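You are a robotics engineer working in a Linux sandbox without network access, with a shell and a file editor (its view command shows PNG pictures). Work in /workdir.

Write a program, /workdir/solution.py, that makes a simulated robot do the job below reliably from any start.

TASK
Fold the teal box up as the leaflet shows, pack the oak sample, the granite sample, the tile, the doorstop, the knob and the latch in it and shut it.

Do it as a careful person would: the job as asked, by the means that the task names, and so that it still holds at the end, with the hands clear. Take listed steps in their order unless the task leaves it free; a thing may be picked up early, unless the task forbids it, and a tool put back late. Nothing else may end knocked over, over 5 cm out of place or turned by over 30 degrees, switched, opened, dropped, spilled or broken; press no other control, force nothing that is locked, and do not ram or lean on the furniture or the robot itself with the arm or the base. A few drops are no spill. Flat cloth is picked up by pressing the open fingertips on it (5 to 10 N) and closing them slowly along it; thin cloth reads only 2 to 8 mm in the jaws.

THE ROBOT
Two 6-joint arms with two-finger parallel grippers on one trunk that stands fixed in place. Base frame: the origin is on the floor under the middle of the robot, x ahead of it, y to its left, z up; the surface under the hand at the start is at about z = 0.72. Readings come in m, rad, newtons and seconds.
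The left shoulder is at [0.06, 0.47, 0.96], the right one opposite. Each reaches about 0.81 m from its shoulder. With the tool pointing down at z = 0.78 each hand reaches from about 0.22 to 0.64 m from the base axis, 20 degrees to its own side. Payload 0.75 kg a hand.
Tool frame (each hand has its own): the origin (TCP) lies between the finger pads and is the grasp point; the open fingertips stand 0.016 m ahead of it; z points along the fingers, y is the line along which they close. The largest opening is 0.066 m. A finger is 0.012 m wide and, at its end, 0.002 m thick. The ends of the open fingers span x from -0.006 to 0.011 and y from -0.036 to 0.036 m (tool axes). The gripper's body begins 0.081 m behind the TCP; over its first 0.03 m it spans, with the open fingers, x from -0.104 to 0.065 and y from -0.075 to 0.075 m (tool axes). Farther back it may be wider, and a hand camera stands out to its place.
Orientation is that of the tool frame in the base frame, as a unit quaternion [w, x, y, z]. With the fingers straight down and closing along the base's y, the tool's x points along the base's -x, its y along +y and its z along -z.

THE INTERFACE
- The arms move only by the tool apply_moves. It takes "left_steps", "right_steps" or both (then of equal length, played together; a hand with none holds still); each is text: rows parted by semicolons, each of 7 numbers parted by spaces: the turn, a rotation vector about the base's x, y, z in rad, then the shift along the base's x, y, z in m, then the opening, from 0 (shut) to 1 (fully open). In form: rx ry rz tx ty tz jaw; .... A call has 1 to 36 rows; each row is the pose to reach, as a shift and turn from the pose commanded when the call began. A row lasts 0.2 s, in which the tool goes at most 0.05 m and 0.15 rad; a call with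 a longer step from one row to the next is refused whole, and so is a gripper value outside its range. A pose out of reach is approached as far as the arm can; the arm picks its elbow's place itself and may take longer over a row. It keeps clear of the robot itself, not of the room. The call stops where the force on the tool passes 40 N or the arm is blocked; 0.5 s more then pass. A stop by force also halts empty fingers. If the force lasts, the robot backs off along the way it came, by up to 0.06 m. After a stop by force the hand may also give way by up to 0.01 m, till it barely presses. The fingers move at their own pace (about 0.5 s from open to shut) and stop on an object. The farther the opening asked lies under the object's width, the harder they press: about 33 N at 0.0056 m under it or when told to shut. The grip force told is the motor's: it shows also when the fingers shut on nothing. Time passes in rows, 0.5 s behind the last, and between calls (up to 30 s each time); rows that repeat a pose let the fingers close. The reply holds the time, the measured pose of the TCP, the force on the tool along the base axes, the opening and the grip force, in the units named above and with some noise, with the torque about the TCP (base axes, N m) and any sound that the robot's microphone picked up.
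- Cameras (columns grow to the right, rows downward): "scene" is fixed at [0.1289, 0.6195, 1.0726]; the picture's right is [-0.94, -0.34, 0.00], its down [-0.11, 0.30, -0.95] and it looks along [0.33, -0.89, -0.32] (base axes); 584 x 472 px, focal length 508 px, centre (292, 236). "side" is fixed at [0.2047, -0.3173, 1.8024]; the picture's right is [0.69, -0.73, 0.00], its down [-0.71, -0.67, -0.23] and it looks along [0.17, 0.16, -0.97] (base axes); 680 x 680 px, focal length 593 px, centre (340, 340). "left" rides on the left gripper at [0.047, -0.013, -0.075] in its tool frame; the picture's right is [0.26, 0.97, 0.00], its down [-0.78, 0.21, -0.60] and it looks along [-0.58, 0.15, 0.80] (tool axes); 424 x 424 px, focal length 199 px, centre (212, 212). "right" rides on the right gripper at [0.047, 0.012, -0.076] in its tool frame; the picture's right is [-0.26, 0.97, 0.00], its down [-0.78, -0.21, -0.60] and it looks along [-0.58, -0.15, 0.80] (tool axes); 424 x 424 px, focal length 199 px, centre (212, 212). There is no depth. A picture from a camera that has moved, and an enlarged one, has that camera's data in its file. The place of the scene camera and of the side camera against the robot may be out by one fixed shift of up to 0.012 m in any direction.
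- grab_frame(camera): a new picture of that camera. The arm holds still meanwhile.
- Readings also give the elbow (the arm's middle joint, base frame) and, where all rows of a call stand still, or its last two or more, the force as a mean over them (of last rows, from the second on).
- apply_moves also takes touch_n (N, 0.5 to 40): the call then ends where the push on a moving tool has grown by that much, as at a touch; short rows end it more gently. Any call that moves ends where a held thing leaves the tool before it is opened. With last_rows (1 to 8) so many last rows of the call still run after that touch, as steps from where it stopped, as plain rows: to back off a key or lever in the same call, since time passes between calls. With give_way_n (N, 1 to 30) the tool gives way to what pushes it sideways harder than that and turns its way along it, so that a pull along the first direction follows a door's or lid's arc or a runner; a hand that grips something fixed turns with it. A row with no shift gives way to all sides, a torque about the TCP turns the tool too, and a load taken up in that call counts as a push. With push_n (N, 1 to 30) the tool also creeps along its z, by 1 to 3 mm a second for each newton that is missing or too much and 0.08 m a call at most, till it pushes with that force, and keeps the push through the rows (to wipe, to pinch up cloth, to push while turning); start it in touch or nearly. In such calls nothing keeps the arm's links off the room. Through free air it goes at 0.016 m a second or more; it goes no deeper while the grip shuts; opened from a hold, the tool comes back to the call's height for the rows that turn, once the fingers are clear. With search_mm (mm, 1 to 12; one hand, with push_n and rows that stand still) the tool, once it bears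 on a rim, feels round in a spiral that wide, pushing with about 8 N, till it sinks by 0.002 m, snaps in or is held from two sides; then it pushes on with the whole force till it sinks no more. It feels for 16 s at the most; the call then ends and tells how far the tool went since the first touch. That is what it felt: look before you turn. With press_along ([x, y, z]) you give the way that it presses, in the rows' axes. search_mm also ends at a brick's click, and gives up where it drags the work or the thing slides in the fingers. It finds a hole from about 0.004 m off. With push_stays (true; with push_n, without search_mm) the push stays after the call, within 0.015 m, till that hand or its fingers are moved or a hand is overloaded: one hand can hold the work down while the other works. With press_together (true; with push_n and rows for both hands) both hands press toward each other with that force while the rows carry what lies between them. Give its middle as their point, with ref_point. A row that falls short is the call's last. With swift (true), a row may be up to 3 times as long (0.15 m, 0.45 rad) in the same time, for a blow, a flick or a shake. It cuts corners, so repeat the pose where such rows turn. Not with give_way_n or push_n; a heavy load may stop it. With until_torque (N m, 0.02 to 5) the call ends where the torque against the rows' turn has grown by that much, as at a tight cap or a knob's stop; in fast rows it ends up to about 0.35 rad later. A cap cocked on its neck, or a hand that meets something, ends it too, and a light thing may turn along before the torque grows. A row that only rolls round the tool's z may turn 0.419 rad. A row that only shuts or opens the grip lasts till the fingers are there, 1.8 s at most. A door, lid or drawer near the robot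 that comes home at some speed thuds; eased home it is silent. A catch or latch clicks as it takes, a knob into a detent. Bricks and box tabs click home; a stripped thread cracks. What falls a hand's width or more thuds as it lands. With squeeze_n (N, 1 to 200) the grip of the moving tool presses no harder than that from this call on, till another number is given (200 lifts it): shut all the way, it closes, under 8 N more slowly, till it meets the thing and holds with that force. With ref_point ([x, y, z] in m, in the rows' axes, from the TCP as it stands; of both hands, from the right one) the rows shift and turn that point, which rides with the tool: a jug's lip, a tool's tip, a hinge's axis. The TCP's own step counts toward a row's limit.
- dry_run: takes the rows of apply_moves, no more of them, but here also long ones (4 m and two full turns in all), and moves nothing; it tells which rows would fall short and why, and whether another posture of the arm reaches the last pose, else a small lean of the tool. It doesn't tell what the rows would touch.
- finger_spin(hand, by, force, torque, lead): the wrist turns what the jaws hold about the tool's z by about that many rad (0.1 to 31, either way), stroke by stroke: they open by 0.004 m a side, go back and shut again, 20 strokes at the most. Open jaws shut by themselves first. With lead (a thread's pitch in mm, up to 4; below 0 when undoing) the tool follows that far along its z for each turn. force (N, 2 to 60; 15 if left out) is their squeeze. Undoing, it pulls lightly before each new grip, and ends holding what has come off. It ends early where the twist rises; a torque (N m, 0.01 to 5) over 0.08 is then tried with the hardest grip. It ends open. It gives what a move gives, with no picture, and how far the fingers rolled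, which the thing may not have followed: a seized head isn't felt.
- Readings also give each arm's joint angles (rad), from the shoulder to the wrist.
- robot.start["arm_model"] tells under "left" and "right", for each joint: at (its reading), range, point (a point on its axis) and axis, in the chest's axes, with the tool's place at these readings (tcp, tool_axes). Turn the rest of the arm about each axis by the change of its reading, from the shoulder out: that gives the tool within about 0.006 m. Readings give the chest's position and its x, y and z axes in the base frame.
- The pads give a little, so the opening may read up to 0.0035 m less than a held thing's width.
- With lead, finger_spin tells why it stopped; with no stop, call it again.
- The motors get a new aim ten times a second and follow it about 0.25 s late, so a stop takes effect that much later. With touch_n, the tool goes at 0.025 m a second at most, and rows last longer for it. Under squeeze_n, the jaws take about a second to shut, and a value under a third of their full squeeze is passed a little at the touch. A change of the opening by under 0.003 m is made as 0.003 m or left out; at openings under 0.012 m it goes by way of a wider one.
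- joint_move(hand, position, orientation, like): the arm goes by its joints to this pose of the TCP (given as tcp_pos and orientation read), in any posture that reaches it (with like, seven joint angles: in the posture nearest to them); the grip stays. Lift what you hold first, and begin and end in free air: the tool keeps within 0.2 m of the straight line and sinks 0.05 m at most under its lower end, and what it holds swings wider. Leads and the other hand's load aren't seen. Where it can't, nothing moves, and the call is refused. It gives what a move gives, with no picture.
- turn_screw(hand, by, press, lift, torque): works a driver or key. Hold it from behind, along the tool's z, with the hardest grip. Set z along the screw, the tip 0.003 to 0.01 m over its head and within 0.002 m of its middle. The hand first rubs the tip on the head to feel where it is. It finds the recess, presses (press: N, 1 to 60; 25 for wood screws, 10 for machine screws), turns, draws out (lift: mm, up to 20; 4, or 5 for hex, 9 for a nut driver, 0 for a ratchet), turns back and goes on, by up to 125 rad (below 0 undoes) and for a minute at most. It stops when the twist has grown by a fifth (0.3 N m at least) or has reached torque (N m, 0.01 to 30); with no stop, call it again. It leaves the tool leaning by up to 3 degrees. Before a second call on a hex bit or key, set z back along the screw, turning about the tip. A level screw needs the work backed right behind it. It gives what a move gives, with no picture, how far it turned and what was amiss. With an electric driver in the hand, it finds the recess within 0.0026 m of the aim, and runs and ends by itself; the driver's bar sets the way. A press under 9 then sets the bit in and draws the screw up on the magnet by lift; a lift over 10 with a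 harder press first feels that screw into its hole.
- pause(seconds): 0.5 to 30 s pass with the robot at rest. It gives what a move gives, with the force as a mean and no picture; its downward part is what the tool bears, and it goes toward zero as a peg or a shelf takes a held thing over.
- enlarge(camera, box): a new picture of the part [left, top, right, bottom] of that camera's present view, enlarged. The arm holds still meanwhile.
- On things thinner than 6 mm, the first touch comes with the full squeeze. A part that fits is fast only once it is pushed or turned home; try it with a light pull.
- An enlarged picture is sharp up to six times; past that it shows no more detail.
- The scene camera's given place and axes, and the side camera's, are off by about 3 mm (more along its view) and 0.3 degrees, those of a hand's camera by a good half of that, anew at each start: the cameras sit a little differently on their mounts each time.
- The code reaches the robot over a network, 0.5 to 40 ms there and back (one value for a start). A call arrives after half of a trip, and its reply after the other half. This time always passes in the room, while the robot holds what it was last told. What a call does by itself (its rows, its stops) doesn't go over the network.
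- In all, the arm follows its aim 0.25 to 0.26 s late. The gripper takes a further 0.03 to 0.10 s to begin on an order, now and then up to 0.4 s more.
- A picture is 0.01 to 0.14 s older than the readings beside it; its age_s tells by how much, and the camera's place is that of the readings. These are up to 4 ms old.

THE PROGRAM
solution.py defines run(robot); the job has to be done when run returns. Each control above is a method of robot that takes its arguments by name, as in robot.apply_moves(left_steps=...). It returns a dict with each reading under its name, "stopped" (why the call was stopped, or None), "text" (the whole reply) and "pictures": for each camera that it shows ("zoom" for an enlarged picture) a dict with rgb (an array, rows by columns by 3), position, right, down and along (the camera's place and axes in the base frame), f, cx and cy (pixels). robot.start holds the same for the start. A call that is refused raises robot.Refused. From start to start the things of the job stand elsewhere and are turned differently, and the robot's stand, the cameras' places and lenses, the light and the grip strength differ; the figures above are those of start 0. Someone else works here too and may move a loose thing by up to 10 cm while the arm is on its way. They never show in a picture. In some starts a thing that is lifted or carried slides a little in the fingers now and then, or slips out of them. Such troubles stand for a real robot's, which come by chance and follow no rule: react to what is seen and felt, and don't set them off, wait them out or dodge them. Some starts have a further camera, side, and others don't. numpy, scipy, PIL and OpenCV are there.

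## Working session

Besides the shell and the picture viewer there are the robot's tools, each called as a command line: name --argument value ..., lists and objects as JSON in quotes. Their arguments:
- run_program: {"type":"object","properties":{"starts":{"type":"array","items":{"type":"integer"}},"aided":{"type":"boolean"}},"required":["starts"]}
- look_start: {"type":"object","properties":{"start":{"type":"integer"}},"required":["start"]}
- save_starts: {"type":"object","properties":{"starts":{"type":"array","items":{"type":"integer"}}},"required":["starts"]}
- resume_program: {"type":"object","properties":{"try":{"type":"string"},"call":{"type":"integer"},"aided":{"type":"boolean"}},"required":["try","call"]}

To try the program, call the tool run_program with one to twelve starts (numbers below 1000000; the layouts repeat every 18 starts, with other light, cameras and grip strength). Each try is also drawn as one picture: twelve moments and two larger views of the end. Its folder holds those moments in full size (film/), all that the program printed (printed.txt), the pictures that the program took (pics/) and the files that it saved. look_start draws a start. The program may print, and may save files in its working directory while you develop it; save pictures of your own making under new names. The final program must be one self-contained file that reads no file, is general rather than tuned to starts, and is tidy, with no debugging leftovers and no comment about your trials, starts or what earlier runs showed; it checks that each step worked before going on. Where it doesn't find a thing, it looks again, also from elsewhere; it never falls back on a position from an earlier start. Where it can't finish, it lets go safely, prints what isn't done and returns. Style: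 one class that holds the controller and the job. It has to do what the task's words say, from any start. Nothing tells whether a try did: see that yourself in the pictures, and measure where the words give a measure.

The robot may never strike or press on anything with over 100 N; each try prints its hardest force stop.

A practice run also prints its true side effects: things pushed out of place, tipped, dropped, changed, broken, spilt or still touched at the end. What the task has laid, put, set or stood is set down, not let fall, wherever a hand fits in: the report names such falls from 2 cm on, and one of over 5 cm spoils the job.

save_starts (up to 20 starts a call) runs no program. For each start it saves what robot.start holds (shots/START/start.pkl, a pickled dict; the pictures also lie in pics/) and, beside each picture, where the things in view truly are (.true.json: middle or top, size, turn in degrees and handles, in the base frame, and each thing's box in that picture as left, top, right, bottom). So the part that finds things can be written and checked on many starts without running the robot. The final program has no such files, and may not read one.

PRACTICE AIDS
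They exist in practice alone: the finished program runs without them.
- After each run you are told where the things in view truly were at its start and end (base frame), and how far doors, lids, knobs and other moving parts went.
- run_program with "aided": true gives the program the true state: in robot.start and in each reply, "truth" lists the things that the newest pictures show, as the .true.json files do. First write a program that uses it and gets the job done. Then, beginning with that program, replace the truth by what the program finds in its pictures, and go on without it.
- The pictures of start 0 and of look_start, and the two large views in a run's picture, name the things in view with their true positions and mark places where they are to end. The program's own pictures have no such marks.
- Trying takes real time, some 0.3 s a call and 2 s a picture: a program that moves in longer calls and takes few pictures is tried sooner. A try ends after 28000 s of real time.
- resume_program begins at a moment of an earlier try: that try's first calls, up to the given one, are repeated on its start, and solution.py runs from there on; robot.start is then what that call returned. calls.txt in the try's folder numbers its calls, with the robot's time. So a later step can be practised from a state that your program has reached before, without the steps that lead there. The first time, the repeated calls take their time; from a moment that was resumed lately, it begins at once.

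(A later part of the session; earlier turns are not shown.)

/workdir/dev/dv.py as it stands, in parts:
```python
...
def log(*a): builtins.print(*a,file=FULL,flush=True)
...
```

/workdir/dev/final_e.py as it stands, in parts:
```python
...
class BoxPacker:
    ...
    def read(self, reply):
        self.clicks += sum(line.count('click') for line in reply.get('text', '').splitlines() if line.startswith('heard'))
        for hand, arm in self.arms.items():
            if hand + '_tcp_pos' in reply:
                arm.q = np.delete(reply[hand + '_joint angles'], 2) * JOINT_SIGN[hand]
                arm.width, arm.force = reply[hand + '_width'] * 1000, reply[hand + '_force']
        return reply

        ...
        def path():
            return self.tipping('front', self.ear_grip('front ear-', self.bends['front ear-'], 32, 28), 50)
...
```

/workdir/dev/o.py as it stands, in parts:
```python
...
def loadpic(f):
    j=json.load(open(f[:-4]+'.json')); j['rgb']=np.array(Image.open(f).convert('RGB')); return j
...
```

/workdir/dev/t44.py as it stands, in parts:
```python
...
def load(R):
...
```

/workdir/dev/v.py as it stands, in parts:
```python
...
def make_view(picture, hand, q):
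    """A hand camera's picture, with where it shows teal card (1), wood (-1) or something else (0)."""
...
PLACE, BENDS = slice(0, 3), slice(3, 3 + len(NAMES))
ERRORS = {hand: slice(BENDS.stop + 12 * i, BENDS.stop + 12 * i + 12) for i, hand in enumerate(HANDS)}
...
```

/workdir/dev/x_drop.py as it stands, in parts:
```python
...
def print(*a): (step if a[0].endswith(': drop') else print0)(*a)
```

```bash
cd /workdir/dev && cat g.py && cat t44.py o.py mk
```

```text
"""Folds the teal mailer box as its leaflet shows, packs the six things in it and shuts it.

A model of the card blank is fitted to the hand cameras' pictures after every step. The bends that it shows
decide what is done next, so that a step which has not worked is done again.
"""
import collections
import contextlib
import itertools
from types import SimpleNamespace

import cv2
import numpy as np
from scipy.spatial import ConvexHull, cKDTree
from scipy.spatial.transform import Rotation

# Lengths are in mm and angles in degrees; joint angles alone are in radians.
HANDS = ('left', 'right')
TABLE = 720.0
OPEN = 65.9
BASE = np.eye(4)
MOST_TRIES = 13


def vec(*values):
    return np.array(values, float)


def shift(x=0.0, y=0.0, z=0.0):
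    frame = np.eye(4)
    frame[:3, 3] = x, y, z
    return frame


def spin(rotvec):
    frame = np.eye(4)
    frame[:3, :3] = Rotation.from_rotvec(rotvec).as_matrix()
    return frame


def turn(axis, degrees):
    """Turn about 'x', 'y' or 'z'; an array of angles gives an array of frames."""
    angle = np.radians(degrees)
    i, j = {'x': (1, 2), 'y': (2, 0), 'z': (0, 1)}[axis]
    frame = np.zeros(np.shape(angle) + (4, 4)) + np.eye(4)
    frame[..., i, i] = frame[..., j, j] = np.cos(angle)
    frame[..., j, i] = np.sin(angle)
    frame[..., i, j] = -np.sin(angle)
    return frame


def inverse(frame):
    return np.linalg.inv(frame)


def apply(frame, points):
    origin = frame[..., None, :3, 3] if np.ndim(points) > 1 else frame[..., :3, 3]
    return points @ np.swapaxes(frame[..., :3, :3], -1, -2) + origin


def turn_between(a, b):
    return Rotation.from_matrix(b[:3, :3] @ a[:3, :3].T).as_rotvec()


def gap(a, b):
    """Distance and angle between two frames."""
    return np.linalg.norm(b[:3, 3] - a[:3, 3]), np.degrees(np.linalg.norm(turn_between(a, b)))


def blend(a, b, share):
    frame = spin(share * turn_between(a, b)) @ a
    frame[:3, 3] = a[:3, 3] + share * (b[:3, 3] - a[:3, 3])
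    return frame


def sweep(first, last, step=10.0):
    return np.linspace(first, last, int(np.ceil(abs(last - first) / step)) + 1)


def grid_of(*ranges):
    return np.array(list(itertools.product(*ranges)), float)


def on_table(pose):
    """Frame of a place (x, y, yaw) on the table, or of an array of them."""
    pose = np.asarray(pose, float)
    frame = turn('z', pose[..., 2])
    frame[..., :2, 3] = pose[..., :2]
    frame[..., 2, 3] = TABLE
    return frame


# ---------------------------------------------------------------- the arms
# A hand's frame has the tool's axes and lies midway between the fingertips.
SHOULDER = {'left': vec(60, 470, 960), 'right': vec(60, -470, 960)}
JOINT_SIGN = {'left': vec(-1, 1, 1, -1, 1, -1), 'right': np.ones(6)}
JOINT_AXES = 'zyyzyz'
LINKS = ((0, 0, 0), (59.5, 0, 300), (0, 0, 300), (0, 0, 0), (0, 0, 0), (0, 0, 199.8))
JOINT_LOW = vec(-3.05, -1.81, 0.35, -3.05, -1.83, -3.05)
JOINT_HIGH = vec(3.05, 1.22, 3.10, 3.05, 2.19, 3.05)
JOINT_STIFFNESS = vec(150, 300, 230, 25, 170, 15) * 1000  # N mm per rad
TIPS = shift(2, 0, 15)
DOWN = turn('y', 180)
ROLLS = (np.eye(4), turn('z', 180))
HAND_HULL = np.array(
    [(x, y, -65) for x in (-28, 28) for y in (-45, 45)]
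    + [(x, y, z) for x in (-66, 63) for y in (-75, 75) for z in (-96, -126)]
    + [(-110, y, z) for y in (-30, 30) for z in (-100, -160)]
    + [(x, y, z) for x in (-35, 35) for y in (-35, 35) for z in (-155, -185, -215)], float)
OPEN_HULL = np.r_[HAND_HULL, [(0, side * (38 + 0.36 * back), -back) for side in (-1, 1) for back in (25, 45, 65, 85)]]
PLATE_FRONT, PLATE_TOP = 180.0, 833.0
NEAREST_LEAFLET = 540.0  # the hands keep short of this till the leaflet has been seen


def hand_gap(frames, width, points):
    """For each hand frame, how far the nearest of these points stays from the hand and from what its jaws close on."""
    x, y, z = np.moveaxis(apply(inverse(frames), points), -1, 0)
    y, back = np.abs(y), -z
    finger = np.maximum.reduce([np.abs(x) - 7 - 0.31 * back, y - width / 2 - 2 - 0.36 * back, z, back - 96])
    rail = np.maximum.reduce([np.abs(x) - 65, y - 75, 96 - back, back - 128])
    wrist = np.maximum.reduce([np.abs(x + 25) - 85, y - 35, 96 - back, back - 240])
    return np.minimum(finger, np.minimum(rail, wrist)).min(-1)


def chain(hand, q):
    """Frames of the six joints and, last, of the hand."""
    frame, frames = shift(*SHOULDER[hand]), []
    for axis, angle, link in zip(JOINT_AXES, np.moveaxis(np.degrees(q), -1, 0), LINKS):
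        frame = frame @ turn(axis, angle)
        frames.append(frame)
        frame = frame @ shift(*link)
    return np.array(frames + [frame @ TIPS])


def forward(hand, q):
    return chain(hand, q)[-1]


def backward(hand, frames):
    """Joint angles for hand frames, in both postures of the wrist (first axis)."""
    wrist = (frames @ inverse(shift(*LINKS[5]) @ TIPS))[..., :3, 3] - SHOULDER[hand]
    out, up = np.hypot(wrist[..., 0], wrist[..., 1]), wrist[..., 2]
    upper, lower, crook = np.hypot(59.5, 300), 300.0, np.arctan2(59.5, 300)
    bend = np.arccos(np.clip((out ** 2 + up ** 2 - upper ** 2 - lower ** 2) / (2 * upper * lower), -1, 1))
    q1 = np.arctan2(wrist[..., 1], wrist[..., 0])
    q2 = np.arctan2(out, up) - np.arctan2(lower * np.sin(bend), upper + lower * np.cos(bend)) - crook
    q3 = bend + crook
    m = turn('y', -np.degrees(q2 + q3)) @ turn('z', -np.degrees(q1)) @ frames
    q4, q6 = np.arctan2(m[..., 1, 2], m[..., 0, 2]), np.arctan2(m[..., 2, 1], -m[..., 2, 0])
    q5 = np.arccos(np.clip(m[..., 2, 2], -1, 1))
    return np.stack([np.stack([q1, q2, q3, q4, q5, q6], -1),
                     np.stack([q1, q2, q3, q4 - np.copysign(np.pi, q4), -q5, q6 - np.copysign(np.pi, q6)], -1)])


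def follow(hand, frame, like):
    """Joint angles for a frame near the posture `like`, with the wrist bent the same way."""
    return like + (backward(hand, frame)[int(like[4] < 0)] - like + np.pi) % (2 * np.pi) - np.pi


def joint_rates(hand, q):
    """For each joint, how the fingertips shift and the hand turns with it."""
    frames = chain(hand, q)
    axes = np.array([frame[:3, 'xyz'.index(axis)] for frame, axis in zip(frames, JOINT_AXES)])
    return np.c_[np.cross(axes, frames[6, :3, 3] - frames[:6, :3, 3]), axes]


def lowest(hand, q):
    frame = forward(hand, q)
    return min(frame[2, 3], apply(frame, HAND_HULL)[:, 2].min()) - TABLE


def lift(hand, q, height):
    """Postures by which a hand goes about straight up, till no part of it is lower than this over the table."""
    path = [q]
    while len(path) < 14 and lowest(hand, q) < height:
        rates = joint_rates(hand, q) * vec(1, 1, 1, 150, 150, 150)
        q = q + np.linalg.solve(rates @ rates.T + 500 * np.eye(6), rates[:, 2] * 22)
        path.append(q := np.clip(q, JOINT_LOW + 0.04, JOINT_HIGH - 0.04))


# ---------------------------------------------------------------- the box
# Its frame lies on the table under the middle of the floor; y points to the front wall.
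CARD = 3.0


def make_panels():
    """Each panel's parent, its hinge (x outward, z up) and its outline, all in the flat blank."""
    def whole(half):
        return half + [(-x, y) for x, y in half[::-1]]

    def hinge(x, y, heading):
        return shift(x, y, CARD / 2) @ turn('z', heading)

    panels = {
        'floor': (None, np.eye(4), whole([(96.5, -101.5), (96.5, 101.5)])),
        'front': ('floor', hinge(0, 101.5, 90), whole([(96.5, 101.5), (98, 107), (98, 150.5)])),
        'rim': ('front', hinge(0, 150.5, 90), whole([(93.8, 150.5), (93.8, 157.3)])),
        'inner': ('rim', hinge(0, 157.3, 90),
                  whole([(93.8, 157.3), (91, 203.5), (71, 203.5), (69, 206.3), (38, 206.3), (36, 203.5)])),
        'back': ('floor', hinge(0, -101.5, -90), whole([(96.3, -151), (96.3, -101.5)])),
        'lid': ('back', hinge(0, -151, -90), whole([(92.5, -344), (92.5, -151)])),
        'tuck': ('lid', hinge(0, -343, -90), whole([(75.5, -385), (86, -343)]))}
    for mark, k in (('+', 1), ('-', -1)):
        def half(outline):
            return [(k * x, y) for x, y in outline[::k]]
        panels['side' + mark] = ('floor', hinge(k * 96.5, 0, 90 - 90 * k),
                                 half([(96.5, -99), (145.5, -99), (145.5, 99), (96.5, 99)]))
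        panels['front ear' + mark] = ('side' + mark, hinge(k * 122, 98.2, 90),
                                      half([(100, 98.2), (143.7, 98.2), (143.7, 136.5), (134.5, 157), (100, 157)]))
        panels['back ear' + mark] = ('side' + mark, hinge(k * 122, -98.2, -90),
                                     half([(100, -155), (134.3, -155), (143.5, -135.5), (143.5, -98.2), (100, -98.2)]))
        panels['wing' + mark] = ('lid', hinge(k * 91, -255, 90 - 90 * k),
                                 half([(91, -337.5), (133, -321.5), (133, -202), (122, -181), (114, -170.5),
                                       (107, -164), (100, -160), (91, -157.5)]))
    return {name: SimpleNamespace(parent=parent, hinge=frame, unhinge=inverse(frame), outline=np.array(outline, float))
            for name, (parent, frame, outline) in panels.items()}


PANELS = make_panels()
EARS = ('front ear-', 'back ear-', 'front ear+', 'back ear+')
SIDES, WINGS = ('side-', 'side+'), ('wing+', 'wing-')
TIPPED = 15.0  # an ear that stands this far off the table can be held by its edges
RAISED = 14.0  # a wall that stands this far off the table can be held by its faces
HANDLE = 33.0  # how far from its hinge a side wall is held to slide the box
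LOCKED = {'front': 89.5, 'rim': 81, 'inner': 98, 'side+': 89, 'side-': 89}
SHUT = {'back': 90, 'lid': 92, 'tuck': 87, 'wing+': 88, 'wing-': 88}
# Rolling the front wall in: the outer fingertip's y and z, the hand's lean, its opening and its push.
ROLLING = ((190, 35, 55, 50, 0), (125, 33, 55, 50, 0), (105.5, 39.3, 55, 50, (0, -3, 0)), (105.5, 39.3, 35, 47, (0, -2, -2)),
           (105.5, 39.3, 15, 47, 4), (105, 28, 10, 44, 5), (105, 20, 4, 39, 5), (104, 15, -4, 29, 3), (103.5, 15, -3, 20, 0),
           (103, 17, 2, 10, 0))
# Swinging the lid over: the bends of the back wall and the lid, where the fingertip pushes, and from which angle.
SWINGING = ((8, 0, 215, 50), (8, 0, 165, 50), (25, 0, 165, 50), (50, 0, 165, 55), (70, 0, 165, 60), (90, 0, 165, 65),
            (90, 20, 165, 65), (90, 37, 165, 65), (90, 54, 165, 65), (90, 60, 165, 65), (90, 66, 165, 66))
# Tucking in: the lid's bend (beyond its rest, and at least), the fingertip's place on it, the lean, and the gap.
FORK = 45.0
FORKING = ((0, 0, 182, 35, 40), (1, 0, 182, 35, 1), (3, 0, 146, 35, 1), (0, 75, 144, 35, 1), (0, 81, 144, 35, 1),
           (0, 82, 150, 20, 1), (0, 86, 160, 0, 1), (0, 90, 165, -5, 1))


def folded(bends):
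    """For each panel, the frame that takes its flat outline to where these bends put it."""
    frames = {}
    for name, panel in PANELS.items():
        own = panel.hinge @ turn('y', -bends.get(name, 0.0)) @ panel.unhinge
        frames[name] = frames[panel.parent] @ own if panel.parent else own
    return frames


def crease(name, bends):
    """Frame of a panel's hinge, fixed to its parent."""
    return folded(bends)[PANELS[name].parent] @ PANELS[name].hinge


def facing(hinge, angle, out, along=0.0, off=0.0):
    """Hand that points at a hinge from `angle`, its tips `out` from it and `off` to the outer side."""
    return hinge @ turn('y', -angle) @ shift(out, along, -off) @ turn('y', -90) @ turn('z', 90)


def along_outline(outline, step, height):
    edges = [np.linspace(a, b, int(np.linalg.norm(b - a) / step) + 1, endpoint=False)
             for a, b in zip(outline, np.roll(outline, -1, 0))]
    return np.insert(np.concatenate(edges), 2, height, axis=1)


def rim_points(bends, step=20.0):
    """Points all round every panel, in the box's frame."""
    return np.concatenate([apply(frame, along_outline(PANELS[name].outline, step, CARD / 2))
                           for name, frame in folded(bends).items()])


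# ---------------------------------------------------------------- the things to pack
def oblong(length, width, middle=0.0):
    return np.array([(middle + x * length / 2, y * width / 2) for x, y in ((-1, -1), (1, -1), (1, 1), (-1, 1))])


def disc(diameter):
    angles = np.radians(np.arange(0, 360, 20))
    return diameter / 2 * np.c_[np.cos(angles), np.sin(angles)]


def kind(outline, height, width, slots, hold=0.0, ends=(), domed=False, squeeze=25):
    """A thing's grips are its turn in the hand, its width there, and how far askew the jaws may come to it."""
    round_ = len(outline) > 4
    grips = [(0, width, np.arange(0, 360, 20))] if round_ \
        else [(about, width, vec(0, 14, 26, -14, -26)) for about in (0, 180)] + [(about, 60, vec(0)) for about in ends]
    return SimpleNamespace(outline=outline, height=height, slots=slots, hold=hold, round=round_, grips=grips,
                           domed=domed, squeeze=squeeze, radius=np.linalg.norm(outline, axis=1).max())


BLOCK = kind(oblong(60, 42), 18, 42, ((-50, 44), (-50, -56), (50, 44)), ends=(90, 270))
KINDS = {'oak sample': BLOCK, 'granite sample': BLOCK, 'tile': BLOCK,
         'doorstop': kind(disc(44), 22, 44, ((52, -62),), domed=True), 'knob': kind(disc(32), 22, 32, ((52, -14),), squeeze=10),
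         'latch': kind(oblong(69, 44), 20, 20, ((0, -6),), hold=-8.0)}
LEANS = vec(0, 10, 20, 30, 40, 50, 54)
DEPTHS = vec(0, 1, 2, 3.5, 4.5, 5.5, -4)  # how far past a thing's middle the hand goes at each lean
HOVER = 70.0


def stowed(name, spots):
    """Whether a thing at these spots of the box lies in the tray, clear of where the lid's flaps come down."""
    x, y, _ = np.moveaxis(apply(on_table(spots), np.insert(KINDS[name].outline, 2, 0, 1)), -1, 0)
    return np.all((np.abs(x) < 85) & (y < 85) & (y > -105), axis=-1)
"""t44 run...: first search for the things, offline"""
import sys; A=sys.argv[1:]
exec(open('/workdir/dev/o.py').read())
def load(R):
    L=pickle.load(open(R+'/log.pkl','rb')); rec=[r for r in L['rec'] if 'n' in r]
    pics=sorted((f for f in glob.glob(R+'/pics/*.png') if '/000_' not in f),key=lambda f:int(os.path.basename(f).split('_')[0])); out=[]
    k=[i for i,r in enumerate(rec) if r['by'] not in('find_blank','calibrate','look_for_things')]; rec=rec[:k[0]] if k else rec
    if not rec or rec[-1]['by']!='look_for_things' or len(pics)<len(rec): return None,None
    for r,f in zip(rec,pics):
        if r['by']=='find_blank': continue
        v=make_view(loadpic(f),r['hand'],r['q']); set_camera(v,rec[-1]['state'][ERRORS[r['hand']]]); v.by=r['by']; out.append(prepare(v,L['fingers'][r['hand']]))
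    return out,rec[-1]
if __name__=='__main__':
  ims=[]
  for R in [R for a in A for R in sorted(glob.glob('/workdir/runs/%s*'%a)) if os.path.exists(R+'/log.pkl')]:
    views,r=load(R)
    if not views: continue
    table=table_map(views); low,high=vec(150,-450),vec(800,520); out=[]
    maps={h:colour_map(views,low,high,h) for h in {l[0] for l in LOOKS.values()}}
    for n in LOOKS:
        sc,p=best_match(n,maps[LOOKS[n][0]],low,{k:v for k,v in r['tt'].items() if k!=n},table); e=np.linalg.norm((p-r['tt'][n])[:2])
        out.append('%s %.2f%s'%(n[:3],sc,'!%.0f'%e if e>14 else ''))
    t=r['tt']['oak sample']; look=LOOKS['oak sample'][1]
    print(R[-12:],len(views),*out,'parts',*['%.2f'%likeness(maps[18],low,look[look[:,2]==l],p[None])[0] for l in (WHITE,RUDDY,RED,EDGY)],flush=True)
    if len(A)==1 and 'start' in A[0]:
        for v in views:
            x,y=project(v,vec(*t[:2],TABLE+18)).astype(int)
            if 20<x<404 and 20<y<404: ims.append(cv2.resize(np.pad(v.image.astype('u1'),((50,50),(50,50),(0,0)))[y:y+100,x:x+100],(150,150)))
        x,y=((t[:2]-low)/MAP_STEP).astype(int)
        for l in range(6): ims.append(cv2.resize(cv2.cvtColor((255*maps[18][l][y-50:y+50,x-50:x+50]).astype('u1'),cv2.COLOR_GRAY2RGB),(150,150)))
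        grid(ims,6,'/tmp/a.png')
import json,glob,sys,os,time,pickle
from PIL import Image
for f_ in('g.py','v.py','w.py','i.py'):
    if os.path.exists('/workdir/dev/'+f_): exec(compile(open('/workdir/dev/'+f_).read(),f_,'exec'))
np.set_printoptions(precision=1,suppress=True,linewidth=200)
def loadpic(f):
    j=json.load(open(f[:-4]+'.json')); j['rgb']=np.array(Image.open(f).convert('RGB')); return j
def grid(ims,cols,out):
    H=max(i.shape[0] for i in ims); W=max(i.shape[1] for i in ims)
    ims=[np.pad(i,((0,H-i.shape[0]),(0,W-i.shape[1]),(0,0))) for i in ims]; ims+=[ims[0]*0]*(-len(ims)%cols)
    Image.fromarray(np.vstack([np.hstack(ims[i:i+cols]) for i in range(0,len(ims),cols)])).save(out)
def draw(view,state,k=1.5,text=''):
    im=cv2.resize(np.clip(view.image,0,255).astype('u1'),None,fx=k,fy=k,interpolation=cv2.INTER_CUBIC)
    set_camera(view,state[ERRORS[view.hand]]); e=teal_edges(view,state_frames(state))
    if len(e.points):
        o,t=edge_offsets(view,e,2)
        for u,oo,tt,ol in zip(e.pixels,o,t,e.outline): cv2.circle(im,tuple(np.round((u+.5)*k-.5).astype(int)),1,((255,255,0) if ol else (255,255,255)) if tt and abs(oo)<1 else (255,0,0),-1)
    cv2.putText(im,text,(3,14),0,.5,(255,255,0),1)
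    return im
#!/bin/bash
# mk final | mk dev [stop-steps] [run-number call]
cd /workdir/dev; CORE="g.py v.py w.py i.py c.py l.py j.py p.py s.py"
if [ "$1" = final ]; then cat $CORE r.py > ../solution.py
else cat $CORE dv.py > ../solution.py; echo "STOP='$2'" >> ../solution.py
  if [ -n "$3" ]; then echo "STATE='$(cat $(ls -d ../runs/$3* | head -1)/state_$4.txt)'" >> ../solution.py; else echo "STATE=None" >> ../solution.py; fi
fi
python3 -m py_compile ../solution.py
```

```bash
cd /workdir/dev && cat c.py
```

```text
class Slip(Exception):
    """A step went otherwise than it should; it can be tried again."""


class OutOfReach(Slip):
    """A hand did not get to where it should."""


class Stuck(Exception):
    """The job cannot go on."""


class BoxPacker:
    """Folds the mailer box, packs it and shuts it, going by what the cameras on the hands see."""

    # ------------------------------------------------------------ driving the arms
    def __init__(self, robot):
        self.robot = robot
        self.arms = {hand: SimpleNamespace(errors=np.zeros(12), offset=np.zeros(6), way=np.zeros(6), trim=np.zeros((2, 6)),
                                           push=np.zeros(3), roll=ROLLS[0], jaw=OPEN) for hand in HANDS}
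        self.place = vec(0, 0, 0)
        self.bends = dict.fromkeys(PANELS, 0.0)
        self.leaflet = on_table((NEAREST_LEAFLET, 0, 0)) @ np.diag((1, 9, 1, 1))
        self.table = None
        self.things = {}
        self.packed = {}
        self.unset = set()  # things that were lifted and not set down again
        self.tilts = {}  # for things that do not lie flat, their frame against that of a flat one
        self.tries = collections.Counter()
        self.attempt = 0
        self.clicks = 0
        self.squared = False
        self.doubts = []
        self.handling = False
        self.read(robot.start)
        for hand in HANDS:
            self.lose_track(hand)

    @property
    def box(self):
        return on_table(self.place)

    @property
    def locked(self):
        return self.clicks >= 2 and self.bends['front'] > 75

    def height(self, **bends):
        return max(rim_points({**self.bends, **bends})[:, 2].max(), 25)

    def read(self, reply):
        self.clicks += sum(line.count('click') for line in reply.get('text', '').splitlines() if line.startswith('heard'))
        for hand, arm in self.arms.items():
            if hand + '_tcp_pos' in reply:
                arm.q = np.delete(reply[hand + '_joint angles'], 2) * JOINT_SIGN[hand]
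                arm.width, arm.force = reply[hand + '_width'] * 1000, reply[hand + '_force']
        return reply

    def hand(self, hand):
        """Where a hand is, in the base frame."""
        return forward(hand, self.arms[hand].q + self.arms[hand].offset)

    def aim(self, hand):
        return forward(hand, self.arms[hand].want + self.arms[hand].offset)

    def lose_track(self, hand):
        """After a stop, an arm's command is only known to lie near its reading."""
        arm = self.arms[hand]
        arm.command, arm.want = forward(hand, arm.q) @ inverse(TIPS), arm.q
        arm.push, arm.lost = np.zeros(3), True

    def reset(self, hand, q):
        """Go by the joints to a posture, so that the command is known again."""
        arm, tcp = self.arms[hand], forward(hand, q) @ inverse(TIPS)
        before = arm.q
        reply = self.read(self.robot.joint_move(
            hand=hand, position=list(tcp[:3, 3] / 1000), like=list(np.insert(q * JOINT_SIGN[hand], 2, 0)),
            orientation=list(np.roll(Rotation.from_matrix(tcp[:3, :3]).as_quat(), 1))))
        self.lose_track(hand)
        if reply['stopped']:
            raise Slip(reply['stopped'])
        arm.command, arm.way, arm.lost = tcp, np.sign(arm.q - before), False

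    def lead(self, hand, q):
        """How far the command has to lead the joints, against their friction and the wanted push."""
        arm, frames, rates = self.arms[hand], chain(hand, q), joint_rates(hand, q)
        points, tips, along = frames[:6, :3, 3], frames[6, :3, 3], frames[6, :3, 2]
        weight = 1.2 * points[2] + 0.9 * (tips - 215 * along) + 1.1 * (tips - 125 * along) - 3.2 * points[1]
        load = -np.cross(rates[1, 3:], weight)[2] / 1040
        rising = vec(2.2, -4.5 * load, 1, 3.5, 3, 3) / 1000 + arm.trim[0]
        falling = vec(-2.2, -29.5 * load, -13, -2.5, -5, -4) / 1000 + arm.trim[1]
        return (rising * (1 + arm.way) + falling * (1 - arm.way)) / 2 + rates[:, :3] @ arm.push / JOINT_STIFFNESS

    def command(self, hand, q):
        arm = self.arms[hand]
        arm.way = np.clip(arm.way + (q - arm.want) / 0.0007, -1, 1)
        arm.want = q
        return forward(hand, q + self.lead(hand, q)) @ inverse(TIPS)

    def send(self, hand, commands, **options):
        """Play commanded frames of the TCP; tells whether one of them was out of reach."""
        arm, rows, short = self.arms[hand], [], False
        last = arm.command
        for command in commands:
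            distance, angle = gap(last, command)
            count = int(max(distance / 48, angle / 8.2)) + 1
            rows += [blend(last, command, (i + 1) / count) for i in range(count)]
            last = command
        for i in range(0, len(rows), 36):
            text = '; '.join(' '.join('%.5f' % value for value in (
                *turn_between(arm.command, row), *(row - arm.command)[:3, 3] / 1000, arm.jaw / OPEN))
                for row in rows[i:i + 36])
            reply = self.read(self.robot.apply_moves(**{hand + '_steps': text}, **options))
            arm.command = rows[i:i + 36][-1]
            short |= 'out of reach' in reply['text']
            if reply['stopped']:
                for either in HANDS:
                    self.lose_track(either)
                raise Slip(reply['stopped'])
        arm.lost |= short
        return short

    def move(self, hand, path, step=30.0, twist=6.0, push=None, settle=False, frame=None):
        """Take a hand through frames given in the box's frame; `push` is the force to end with."""
        arm = self.arms[hand]
        last, goals = self.aim(hand), []
        for goal in (self.box if frame is None else frame) @ np.reshape(path, (-1, 4, 4)) @ arm.roll:
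            distance, angle = gap(last, goal)
            count = int(max(distance / step, angle / twist)) + 1
            goals += [blend(last, goal, (i + 1) / count) for i in range(count)]
            last = goal
        pushes = [arm.push] * len(goals)
        if push is not None:
            push = self.box[:3, :3] @ (vec(0, 0, -push) if np.isscalar(push) else vec(*push))
            goals += goals[-1:] * (3 - len(goals))
            pushes = np.linspace(arm.push, push, len(goals) + 1)[1:]
        commands = []
        for goal, arm.push in zip(goals, pushes):
            q = follow(hand, goal, arm.want + arm.offset) - arm.offset
            for between in np.linspace(arm.want, q, int(np.abs(q - arm.want).max() / 0.18) + 2)[1:]:
                commands.append(self.command(hand, between))
        if self.send(hand, commands) and gap(self.hand(hand), self.aim(hand))[0] > 10:
            self.lose_track(hand)
            raise OutOfReach('a pose was out of reach')
        if settle:
            self.settle(hand)

    def settle(self, hand):
        """Work off what is left between a free hand and its aim."""
        arm = self.arms[hand]
        for tries in range(3):
            distance, angle = gap(self.hand(hand), self.aim(hand))
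            if distance < 1.2 and angle < 0.8 or tries == 2 and distance < 3:
                return
            if distance > 18 or distance > 7 and arm.force @ (self.hand(hand) - self.aim(hand))[:3, 3] > 14 * distance:
                raise Slip('the %s hand met something on its way' % hand)
            error = arm.want - arm.q
            large = np.abs(error) > vec(1, 0.8, 1, 2.5, 2, 4) / 1000
            gain = np.where(error * arm.way > 0, 0.9, 0.5)
            arm.trim[(arm.way < 0) * 1, np.arange(6)] += np.clip(error, -0.008, 0.008) * large * gain
            arm.trim = np.clip(arm.trim, -0.012, 0.012)
            arm.way = np.where(large, np.sign(error), arm.way)
            self.send(hand, [self.command(hand, arm.want)])

    def press(self, hand, frame, newtons):
        """Press a hand down at a frame, till about this force is felt."""
        push = newtons / 4
        for _ in range(3):
            self.move(hand, frame, push=push)
            missing = newtons - self.arms[hand].force[2]
            if missing < 3:
                return
            push = min(push + 0.8 * missing, 30)

    def jaws(self, hand, width, squeeze=200):
        arm = self.arms[hand]
        arm.jaw = min(width, OPEN)
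        self.send(hand, [arm.command], squeeze_n=squeeze)
        return arm.width

    def grip(self, hand, least, most, squeeze=200):
        """Shut the jaws on something that should be this thick."""
        if not least < self.jaws(hand, 0, squeeze) < most:
            raise Slip('the %s hand holds %.1f mm' % (hand, self.arms[hand].width))

    def wait(self, seconds):
        self.read(self.robot.pause(seconds=seconds))

    def glide(self, hand, postures):
        if len(postures):
            self.send(hand, [self.command(hand, q - self.arms[hand].offset) for q in postures])

    def rise(self, hand, height):
        arm = self.arms[hand]
        arm.push = np.zeros(3)
        self.glide(hand, lift(hand, arm.want + arm.offset, height)[1:])

    def travel(self, hand, goal):
        """By the joints to a posture in the air, in an arc that is high enough to pass the box and the leaflet."""
        arm = self.arms[hand]
        if arm.lost:
            self.lose_track(hand)
            with contextlib.suppress(self.robot.Refused):
                self.reset(hand, arm.q - vec(0, 0.03, 0, 0, 0, 0))
        start = arm.want + arm.offset
        shares = np.linspace(0, 1, int(np.abs(goal - start).max() / 0.13) + 2)
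        for arc in (0, 0.08, 0.16, 0.28, 0.4):
            path = start + np.outer(shares, goal - start)
            path[:, 1] -= arc * np.minimum(2 * np.sin(np.pi * shares), 1)
            points = apply(np.array([forward(hand, q) for q in path]), np.r_[HAND_HULL, [(0, 0, 10)]])
            margins = np.minimum(points[..., 2] - TABLE - self.height(), self.clearance(points)).min(1)
            if np.all(margins > np.minimum(np.interp(shares, (0, 1), margins[[0, -1]]) - 4, 25)):
                break
        self.glide(hand, path[1:])
        if arm.lost or np.abs(arm.q - arm.want).max() > 0.4:
            self.reset(hand, arm.want)

    def choose_posture(self, hand, path, rolls):
        """The roll of the hand and the posture to begin a path in: roomy all along, and near the present one."""
        paths = np.array([path @ roll for roll in rolls])
        rooms, firsts = self.rooms(hand, paths), backward(hand, paths[:, 0])
        if rooms.max() < -8:
            raise Slip('there is no room for the %s hand' % hand)
        scores = np.minimum(rooms, 18) - np.abs(firsts - self.arms[hand].q).sum(-1)
        wrist, roll = np.unravel_index(scores.argmax(), scores.shape)
        return rolls[roll], firsts[wrist, roll]

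    def approach(self, hand, path, width, frame=None, rolls=ROLLS, height=None):
        """Bring a hand from above to the first frame of a path."""
        arm, height = self.arms[hand], height or self.height() + 45
        roll, posture = self.choose_posture(hand, (self.box if frame is None else frame) @ np.array(path), rolls)
        self.rise(hand, height)
        arm.roll, arm.jaw = roll, min(width, OPEN)
        descent = lift(hand, posture, height)[::-1]
        self.travel(hand, descent[0])
        self.glide(hand, descent[1:])

    def park(self, hand):
        spot = shift(300, 420 if hand == 'left' else -420, 1020)
        if gap(self.hand(hand), spot)[0] > 20:
            self.approach(hand, [spot @ DOWN], OPEN, BASE)

    def let_go(self):
        """Loosen both hands from whatever they touch and draw them back; one that holds the box down goes last."""
        for hand, arm in sorted(self.arms.items(), key=lambda item: -item[1].width):
            for _ in range(3):
                try:
                    if self.hand(hand)[2, 3] < TABLE + 260:
                        if arm.jaw < 0.9 * arm.width - 0.7:
                            self.jaws(hand, arm.width + 16)
                        away = shift(z=10) @ self.aim(hand) @ shift(z=-45)
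                        if self.room(hand, away[None], ROLLS[:1]) > -5:
                            self.move(hand, away @ arm.roll, push=0, frame=BASE)
                        self.rise(hand, self.height() + 60)
                    break
                except Slip:
                    continue

    # ------------------------------------------------------------ finding room
    def clearance(self, points):
        """Distance of points from the leaflet, which leans back from its foot."""
        ahead, aside, height = np.moveaxis(apply(inverse(self.leaflet), points), -1, 0)
        return np.maximum(0.8 * (0.73 * height - ahead), np.maximum(np.abs(aside) - 215, height - 270))

    def rooms(self, hand, paths):
        """Least margin of paths (..., n, 4, 4) to the joints' limits, the robot's plate, the leaflet and the table.

        The first axis tells which way the wrist is bent. A nearly straight wrist rolls fast and feels false forces."""
        q = np.unwrap(backward(hand, paths), axis=-2) - self.arms[hand].offset
        joints = np.minimum(q - JOINT_LOW, JOINT_HIGH - q) * vec(100, 250, 80, 150, 100, 150)
        joints[..., 3::2] *= np.minimum(np.abs(q[..., 4:5]), 0.7)
        joints[..., 4] = np.minimum(joints[..., 4], 55 * np.abs(q[..., 4]) + 1)
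        swing = np.abs(np.diff(q[..., 3], prepend=q[..., :1, 3])).max(-1)
        points = apply(paths, HAND_HULL)
        around = np.minimum(self.clearance(points), points[..., 2] - TABLE + 5).min((-1, -2))
        rooms = np.minimum(np.minimum(joints.min((-1, -2)), 25 * (2 - swing)), around)
        near = (rooms > -15) & (points[..., 0].min((-1, -2)) < PLATE_FRONT + 45)
        x, _, z = np.moveaxis(apply(forward(hand, q[near]), OPEN_HULL), -1, 0)  # the robot goes by its own readings
        rooms[near] = np.minimum(rooms[near], np.maximum(x - PLATE_FRONT, z - PLATE_TOP).min((-1, -2)) + 4)
        return rooms

    def room(self, hand, paths, rolls=ROLLS):
        return np.max([self.rooms(hand, paths @ roll) for roll in rolls], (0, 1))

    def in_tray(self, place):
        return np.abs(apply(inverse(self.box), vec(*place[:2], TABLE))[:2]).max() < 96

    def gaps_to(self, places, points):
        """How far the low parts of the box, at these places, stay from points of the table (last axis)."""
        rim = rim_points(self.bends)
        local = apply(inverse(on_table(places)), np.insert(points, 2, TABLE, 1))[..., :2]
        apart = cKDTree(rim[rim[:, 2] < 35, :2]).query(local, distance_upper_bound=220)[0]
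        return np.where(np.abs(local).max(-1) < 100, 0, apart)

    def box_room(self, places, support=(), berth=0.0):
        """Least margin of the box at these places to what is around it, beyond a berth for the things.

        The floor and the panels named need the table under them."""
        frames = on_table(places)
        points = apply(frames, rim_points(self.bends))
        room = np.minimum(self.clearance(points), np.where(points[..., 2] > TABLE + 30, points[..., 0] - PLATE_FRONT, 99)).min(-1)
        for name, place in self.things.items():
            if not self.in_tray(place):
                room = np.minimum(room, self.gaps_to(places, place[None, :2])[:, 0] - KINDS[name].radius - berth)
        corners = np.concatenate([PANELS[name].outline for name in ('floor', *support)])
        return np.minimum(room, within(self.table, apply(frames, np.insert(corners, 2, 0, 1))).min(-1) + 15)

    def room_for(self, places, needs, support=(), berth=0.0):
        """Least margin at each place of the box, for these (hand, path) needs."""
        room = self.box_room(places, support, berth)
        for hand, path in needs:
            good = room > -15
            room[good] = np.minimum(room[good], self.room(hand, on_table(places[good])[:, None] @ np.array(path)))
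        return room

    def handles(self):
        """Grips on the side walls to slide the box by: the wall, the hand's angle, and the place along the wall.

        The hand leans outward, so that it leaves a wall at the outer end of its play, clear of the lid's wings."""
        raised = self.bends['back'] + self.bends['lid']
        sides = sorted((side for side in SIDES if self.bends[side] > RAISED), key=lambda side: self.bends[side] < 60)
        keys = [(side, np.clip(self.bends[side], 65, 82), ahead * PANELS[side].hinge[1, 1])
                for side in sides for ahead in (0, -45, 45) if raised < 78 + ahead / 2]
        return {key: facing(PANELS[key[0]].hinge, key[1], HANDLE, key[2]) for key in keys}

    @contextlib.contextmanager
    def holding_side(self, key, onward):
        """The right hand has a side wall by one of its handles meanwhile."""
        side, angle, along = key
        handle = self.handles()[key]
        self.watch()
        self.take_flap(side, angle, 49, HANDLE, onward, along)
        yield
        self.jaws('right', 22)
        self.move('right', handle @ shift(z=-50))
        self.survey({side: max(self.bends[side], 32)})

    def routes(self, place):
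        """Ways for the box to a place: straight, or with one part of the change made first or last."""
        for first in ((0.5, 0.5, 0.5), (1, 0, 0), (0, 1, 0), (1, 1, 0), (0, 0, 1), (1, 0, 1), (0, 1, 1)):
            corners = (self.place, self.place + (place - self.place) * first, place)
            yield np.concatenate([np.linspace(a, b, int(np.abs((b - a) * (1, 1, 3)).max() / 20) + 2)
                                  for a, b in zip(corners, corners[1:])])

    def plan_slide(self, needs, support, handles, berth=0.0):
        """The route and the handle that give these needs the most room; no route if the box stands well enough."""
        plan = SimpleNamespace(route=None, room=self.room_for(self.place[None], needs, support, berth)[0])
        if plan.room > 8.5 or not handles:
            return plan
        places = grid_of(range(270, 561, 10), range(-680, 61, 20), range(-56, 57, 8))
        rooms = np.concatenate([self.room_for(part, needs, support, berth) for part in np.array_split(places, 8)])
        scores = np.minimum(rooms, 28) - np.linalg.norm((places - self.place) * (1, 1, 3), axis=1) / 80
        best = plan.room + (5 if plan.room > 0 else 3)
        for i in np.argsort(-scores)[:60]:
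            for route in self.routes(places[i]):
                if scores[i] <= best:
                    return plan
                passing = self.box_room(route, (), berth)
                score = scores[i] + 3 * min(passing.min() - min(passing[0], 6) + 1, 0)
                for key, handle in handles.items() if score > best else ():
                    path = on_table(route) @ handle
                    path = np.r_[path[:1] @ shift(z=-50), path, path[-1:] @ shift(z=-50)]
                    room = self.room('right', path)
                    carried = min(score, 3 * room)
                    if carried > best and room > -4:
                        best, plan = carried, SimpleNamespace(route=route, room=rooms[i] + carried - scores[i], key=key,
                                                              handle=handle, path=inverse(self.box) @ path[1:-1])
        return plan

    def slide(self, plan):
        """Slide the box along a route, by the handle that the right hand holds."""
        route = plan.route + np.linspace(self.place - plan.route[0], 0, len(plan.route))
        frames = on_table(route) @ plan.handle
        step, twist = (10, 3) if self.packed else (21, 7)
        try:
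            self.move('right', shift(z=1) @ frames, step=step, twist=twist, frame=BASE)
            self.place = route[-1]
        except OutOfReach:
            self.place = route[max(np.argmin([gap(frame, self.hand('right'))[0] for frame in frames]) - 1, 0)]
        self.move('right', plan.handle)

    def make_room(self, needs, support=(), clearing=True, berth=0.0):
        """Slide the box to where the hands can do what comes next; things that lie in its way are set aside."""
        for _ in range(2):
            plan = self.plan_slide(needs, support, self.handles(), berth)
            if plan.room < 6 and self.things and clearing:
                free = self.plan_slide(needs, support, self.handles(), berth=-np.inf)
                if free.route is not None and free.room > plan.room + 4:
                    self.clear_way(free.route)
                    plan = self.plan_slide(needs, support, self.handles())
            if plan.route is None:
                return
            riding = {name: self.to_box(place) for name, place in self.things.items() if self.in_tray(place)}
            with self.holding_side(plan.key, plan.path):
                self.slide(plan)
            self.things.update({name: self.from_box(spot) for name, spot in riding.items()})
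            if self.room_for(self.place[None], needs, support)[0] > 1:
                return
```

```bash
cd /workdir/dev && ls ../runs/111_start173/pics | head -60; cut -c1-150 ../runs/111_start173/calls.txt | head -70; cat ../runs/111_start173/pics/$(ls ../runs/111_start173/pics | grep left.json | tail -1); cat dv.py | head -80
```

```text
000_left.json
000_left.png
000_right.json
000_right.png
000_scene.json
000_scene.png
000_side.json
000_side.png
006_right.json
006_right.png
008_right.json
008_right.png
011_right.json
011_right.png
013_right.json
013_right.png
016_right.json
016_right.png
020_right.json
020_right.png
022_right.json
022_right.png
026_left.json
026_left.png
029_left.json
029_left.png
031_left.json
031_left.png
035_left.json
035_left.png
037_left.json
037_left.png
040_left.json
040_left.png
042_left.json
042_left.png
046_left.json
046_left.png
1 0.8 s joint_move
2 3.7 s apply_moves
3 4.4 s joint_move
4 5.5 s apply_moves
5 5.6 s grab_frame
6 8.9 s apply_moves
7 8.9 s grab_frame
8 12.1 s apply_moves
9 12.1 s grab_frame
10 16.0 s apply_moves
11 16.0 s grab_frame
12 20.5 s apply_moves
13 20.6 s grab_frame
14 28.3 s apply_moves
15 29.0 s apply_moves
16 29.0 s grab_frame
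17 33.3 s apply_moves
18 33.3 s grab_frame
19 35.9 s apply_moves
20 39.9 s apply_moves
21 39.9 s grab_frame
22 43.4 s apply_moves
23 43.4 s grab_frame
24 48.2 s apply_moves
25 48.2 s grab_frame
26 55.9 s apply_moves
27 56.8 s apply_moves
28 56.9 s grab_frame
29 60.6 s apply_moves
30 60.6 s grab_frame
31 64.5 s apply_moves
32 64.5 s grab_frame
33 68.9 s apply_moves
34 68.9 s grab_frame
35 76.7 s apply_moves
36 78.0 s apply_moves
37 78.0 s grab_frame
38 83.5 s apply_moves
{"position": [0.5417, 0.2693, 1.0046], "right": [0.5394, -0.7473, 0.3882], "down": [-0.3616, 0.2107, 0.9082], "along": [-0.7605, -0.6303, -0.1565], "f": 198.9, "cx": 212.0, "cy": 212.0, "age_s": 0.13}

import pickle,base64,zlib,time,traceback,builtins
np.set_printoptions(precision=1, suppress=True, linewidth=200)
TN={'front wall':'front','wall top':'rim','inner wall':'inner','back wall':'back','lid':'lid','lid flap':'tuck'}
for a_,m_ in(('left','+'),('right','-')): TN.update({a_+' side':'side'+m_,a_+' front ear':'front ear'+m_,a_+' back ear':'back ear'+m_,a_+' lid wing':'wing'+m_})
def short(n): return n.replace('front e','fe').replace('back e','be').replace('ar','').replace('side','s').replace('wing','w')
def S(a,k=0): return ' '.join(('%.'+str(k)+'f')%x for x in np.ravel(a)).replace('-0 ','0 ')
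FULL=open('full.txt','w')
def log(*a): builtins.print(*a,file=FULL,flush=True)
STEPS=open('steps.txt','w')
def step(*a): builtins.print(*a,file=STEPS,flush=True); log(*a)
def print(*a): builtins.print(NOW[0],*a); step(*a)
NOW=[0]; import random; DICE=random.SystemRandom()
class Counting:
    def __init__(s,r,n): s.r=r; s.n=n; s.start=r.start; s.Refused=r.Refused
    def __getattr__(s,k):
        def f(**kw):
            out=getattr(s.r,k)(**kw); s.n+=1; return out
        return f
class Dev(BoxPacker):
    tb=None; rec=[]; stop_at=None; line=''; armed=False
    def read(s,r):
        super().read(r)
        if s.tb is None: s.tb={}; s.shown={}; s.tbox=None; s.tt={}
        for t in r.get('truth',[]) or []:
            t['t']=r.get('t')
            if 'now' in t: s.tb[TN[t['name'][9:]]]=t['now']
            elif t['name']=='teal box': s.tbox=t
            elif t['name'] in KINDS: s.tt[t['name']]=t
        for l in r.get('text','').split('\n'):
            if l.startswith('heard'): log('   !',l[:100]); s.line+=' <'+l[7:30]+'>'
        if r.get('stopped'): log('   STOP',r['stopped'])
        if 'out of reach' in r.get('text',''): log('   REACH',[l[:200] for l in r['text'].split('\n') if 'reach' in l],{h:S(a.q,2)+' want '+S(getattr(a,'want',0),2) for h,a in s.arms.items()})
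        s.t=r.get('t',0); s.F={h:r.get(h+'_force',(0,0,0)) for h in HANDS}
        return r
    def tplace(s): t=s.tbox; return vec(t['centre'][0]*1e3,t['centre'][1]*1e3,t['yaw']%360-180) if t else s.place
    def tthing(s,n): t=s.tt[n]; return vec(t['centre'][0]*1e3,t['centre'][1]*1e3,t.get('yaw',0))
    def changed(s):
        ch={short(n):v for n,v in s.tb.items() if abs(v-s.shown.get(n,0))>1.5}; s.shown.update({n:v for n,v in s.tb.items() if short(n) in ch})
        out=' '.join('%s %.0f'%x for x in ch.items())
        for n in s.packed:
            if n in s.tt and s.tt[n].get('t')==s.tbox.get('t'):
                p=apply(inverse(on_table(s.tplace())),vec(*s.tthing(n)[:2],0))[:2]
                if np.linalg.norm(p-s.shown.get(n,0))>3: s.shown[n]=p; out+=' %s(%s)'%(n[:4],S(p))
        return out
    def wrong(s,k=4): return ' '.join('%s %.0f/%.0f'%(short(n),s.bends[n],v) for n,v in s.tb.items() if abs(v-s.bends[n])>k)
    def note(s,text,hand):
        a=s.arms[hand]; B=inverse(s.box); e=(B@s.hand(hand)-B@s.aim(hand))[:3,3]; d=B[:3,:3]@np.r_[(s.tplace()-s.place)[:2],0]
        log(f"    {s.robot.n} {hand[0]} {text} w{a.width:.1f} e[{S(e)}] F[{S(B[:3,:3]@s.F[hand])}] box[{S([d[0],d[1],s.tplace()[2]-s.place[2],s.tbox['tilt'] if s.tbox else 0])}]",s.changed())
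    def move(s,hand,*a,**k):
        try: super().move(hand,*a,**k)
        finally: s.note('move',hand)
        if 'FAULTS' in STOP and s.armed and DICE.random()<0.02:
            s.armed=False; f=[x for x in traceback.extract_stack() if x.name not in('move','perform','work','run','<module>')][-3:]
            raise Slip('TEST FAULT %d '%s.robot.n+' '.join('%s:%d'%(x.name,x.lineno) for x in f))
    def jaws(s,hand,width,*a,**k):
        if k.get('squeeze',99)<7: w=super().jaws(hand,width,*a,**k); s.note('jaws %d soft'%width,hand); return w
        w=super().jaws(hand,width,*a,**k); s.note('jaws %d'%width,hand)
        if width==0: s.line+=' w%.1f'%w
        return w
    def let_go(s): s.armed=False; super().let_go()
    def rim_grip(s,front,rim,out=1.3): return BoxPacker.rim_grip(front,rim,out+float((STOP+' OUT=0').split('OUT=')[1].split()[0]))
    def wait(s,t): super().wait(t); s.note('wait','right')
    def view(s,hand,part=None):
        v=super().view(hand,part); s.rec.append(dict(n=s.robot.n,hand=hand,q=v.q,zoom=part is not None,state=s.state(),tb=dict(s.tb),tplace=s.tplace(),tt={n:s.tthing(n) for n in s.tt},by=traceback.extract_stack()[-2].name)); return v
    def glance(s,hand):
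        p=s.place.copy()
        try: super().glance(hand)
        finally: log('   %d glance by[%s] err[%s]'%(s.robot.n,S(s.place-p,1),S(s.place-s.tplace(),1)),s.wrong(2.5))
    def spot(s,hand,name):
        p=s.things[name].copy(); r=super().spot(hand,name)
        e=r-s.tthing(name) if name in s.tt else r*0; e[2]=(e[2]+90)%180-90
        log('   %d spot %s by[%s] err[%s]'%(s.robot.n,name,S(r-p,1),S(e,1))); s.line+=' %s:%s[%s]'%(name[:4],hand[0],S(e[:2 if KINDS[name].round else 3])); return r
    def survey(s,expected=None):
        p=s.place.copy(); MATCH.clear(); s.rec.append(dict(survey=expected,state=s.state()))
        try: super().survey(expected)
        finally:
            e=s.place-s.tplace(); log('   %d survey at[%s] by[%s] err[%s] agree[%s]'%(s.robot.n,S(s.place),S(s.place-p),S(e,1),S(MATCH,2)),s.wrong(2.5))
            if np.abs(e).max()>3 or s.wrong(7) or len(MATCH)>2: s.line+=' (%d err[%s] %s a[%s])'%(s.robot.n,S(e),s.wrong(7),S(MATCH,2))
```

```bash
cd /workdir/dev && cat > t53.py <<'EOF'
exec(open('/workdir/dev/o.py').read())
R='/workdir/runs/112_start173'
L=pickle.load(open(R+'/log.pkl','rb')); rec=[r for r in L['rec'] if 'n' in r]
pics=sorted((f for f in glob.glob(R+'/pics/*.png') if '/000_' not in f),key=lambda f:int(os.path.basename(f).split('_')[0]))
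print(len(rec),len(pics)); print([(r['by'][:5],r['hand'][0],os.path.basename(f)[:5]) for r,f in zip(rec,pics)][:24])
ref=[(r,make_view(loadpic(f),r['hand'],r['q'])) for r,f in zip(rec,pics) if r['by'] in('find_blank','calibrate')]
F=sorted((f for f in glob.glob('/workdir/runs/111_start173/pics/*.png') if '/000_' not in f))
print([os.path.basename(f) for f in F])
np.set_printoptions(precision=3)
print(rec[len(ref)]['state'][PLACE],rec[len(ref)]['state'][ERRORS['left']],rec[len(ref)]['state'][ERRORS['right']])
for r,v in ref: print(r['hand'],v.camera[:3,3])
for f in F: print(f[-13:],loadpic(f)['position'])
EOF
python3 t53.py
```

```text
18 18
[('find_', 'r', '006_r'), ('calib', 'r', '008_r'), ('calib', 'r', '011_r'), ('calib', 'r', '013_r'), ('calib', 'r', '016_r'), ('calib', 'r', '020_r'), ('calib', 'r', '022_r'), ('calib', 'l', '026_l'), ('calib', 'l', '029_l'), ('calib', 'l', '031_l'), ('calib', 'l', '035_l'), ('calib', 'l', '037_l'), ('calib', 'l', '040_l'), ('calib', 'l', '042_l'), ('calib', 'l', '046_l'), ('look_', 'l', '050_l'), ('look_', 'l', '052_l'), ('look_', 'l', '055_l')]
['006_right.png', '008_right.png', '011_right.png', '013_right.png', '016_right.png', '020_right.png', '022_right.png', '026_left.png', '029_left.png', '031_left.png', '035_left.png', '037_left.png', '040_left.png', '042_left.png', '046_left.png']
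[ 360.979 -250.736  -28.829] [-0.018 -0.009  0.012  0.026 -0.033 -0.072  0.605 -0.663  1.424 -0.002  0.003 -0.   ] [-0.002  0.001 -0.001 -0.009  0.023 -0.044 -0.039 -0.458 -1.351  0.003 -0.001 -0.001]
right [ 279.3 -239.7 1140.7]
right [ 364.8 -184.1 1140.8]
right [ 439.7 -106.5 1040.3]
right [242.7 -71.5 994.8]
right [ 505.4 -301.6  998.8]
right [ 249.1 -358.1 1009.1]
right [ 349.7 -201.1  924.3]
left [ 319.3  310.4 1092.3]
left [ 441.6  136.1 1033.3]
left [ 272.6   15.3 1015.7]
left [507.5 411.  952.4]
left [262.3 477.2 932.8]
left [365.6 215.9 920.1]
left [349.  -14.3 966.6]
left [ 541.7  268.6 1004.2]
006_right.png [0.279, -0.2398, 1.1415]
008_right.png [0.3645, -0.185, 1.1406]
011_right.png [0.4392, -0.1064, 1.0402]
013_right.png [0.2434, -0.0719, 0.9951]
016_right.png [0.5056, -0.3018, 0.9992]
020_right.png [0.2495, -0.3577, 1.0096]
022_right.png [0.3504, -0.2016, 0.9248]
/026_left.png [0.319, 0.3105, 1.0921]
/029_left.png [0.442, 0.1361, 1.0332]
/031_left.png [0.2723, 0.0157, 1.0153]
/035_left.png [0.507, 0.4105, 0.9514]
/037_left.png [0.2638, 0.4779, 0.9325]
/040_left.png [0.3667, 0.2161, 0.9199]
/042_left.png [0.3501, -0.0145, 0.9668]
/046_left.png [0.5417, 0.2693, 1.0046]
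```

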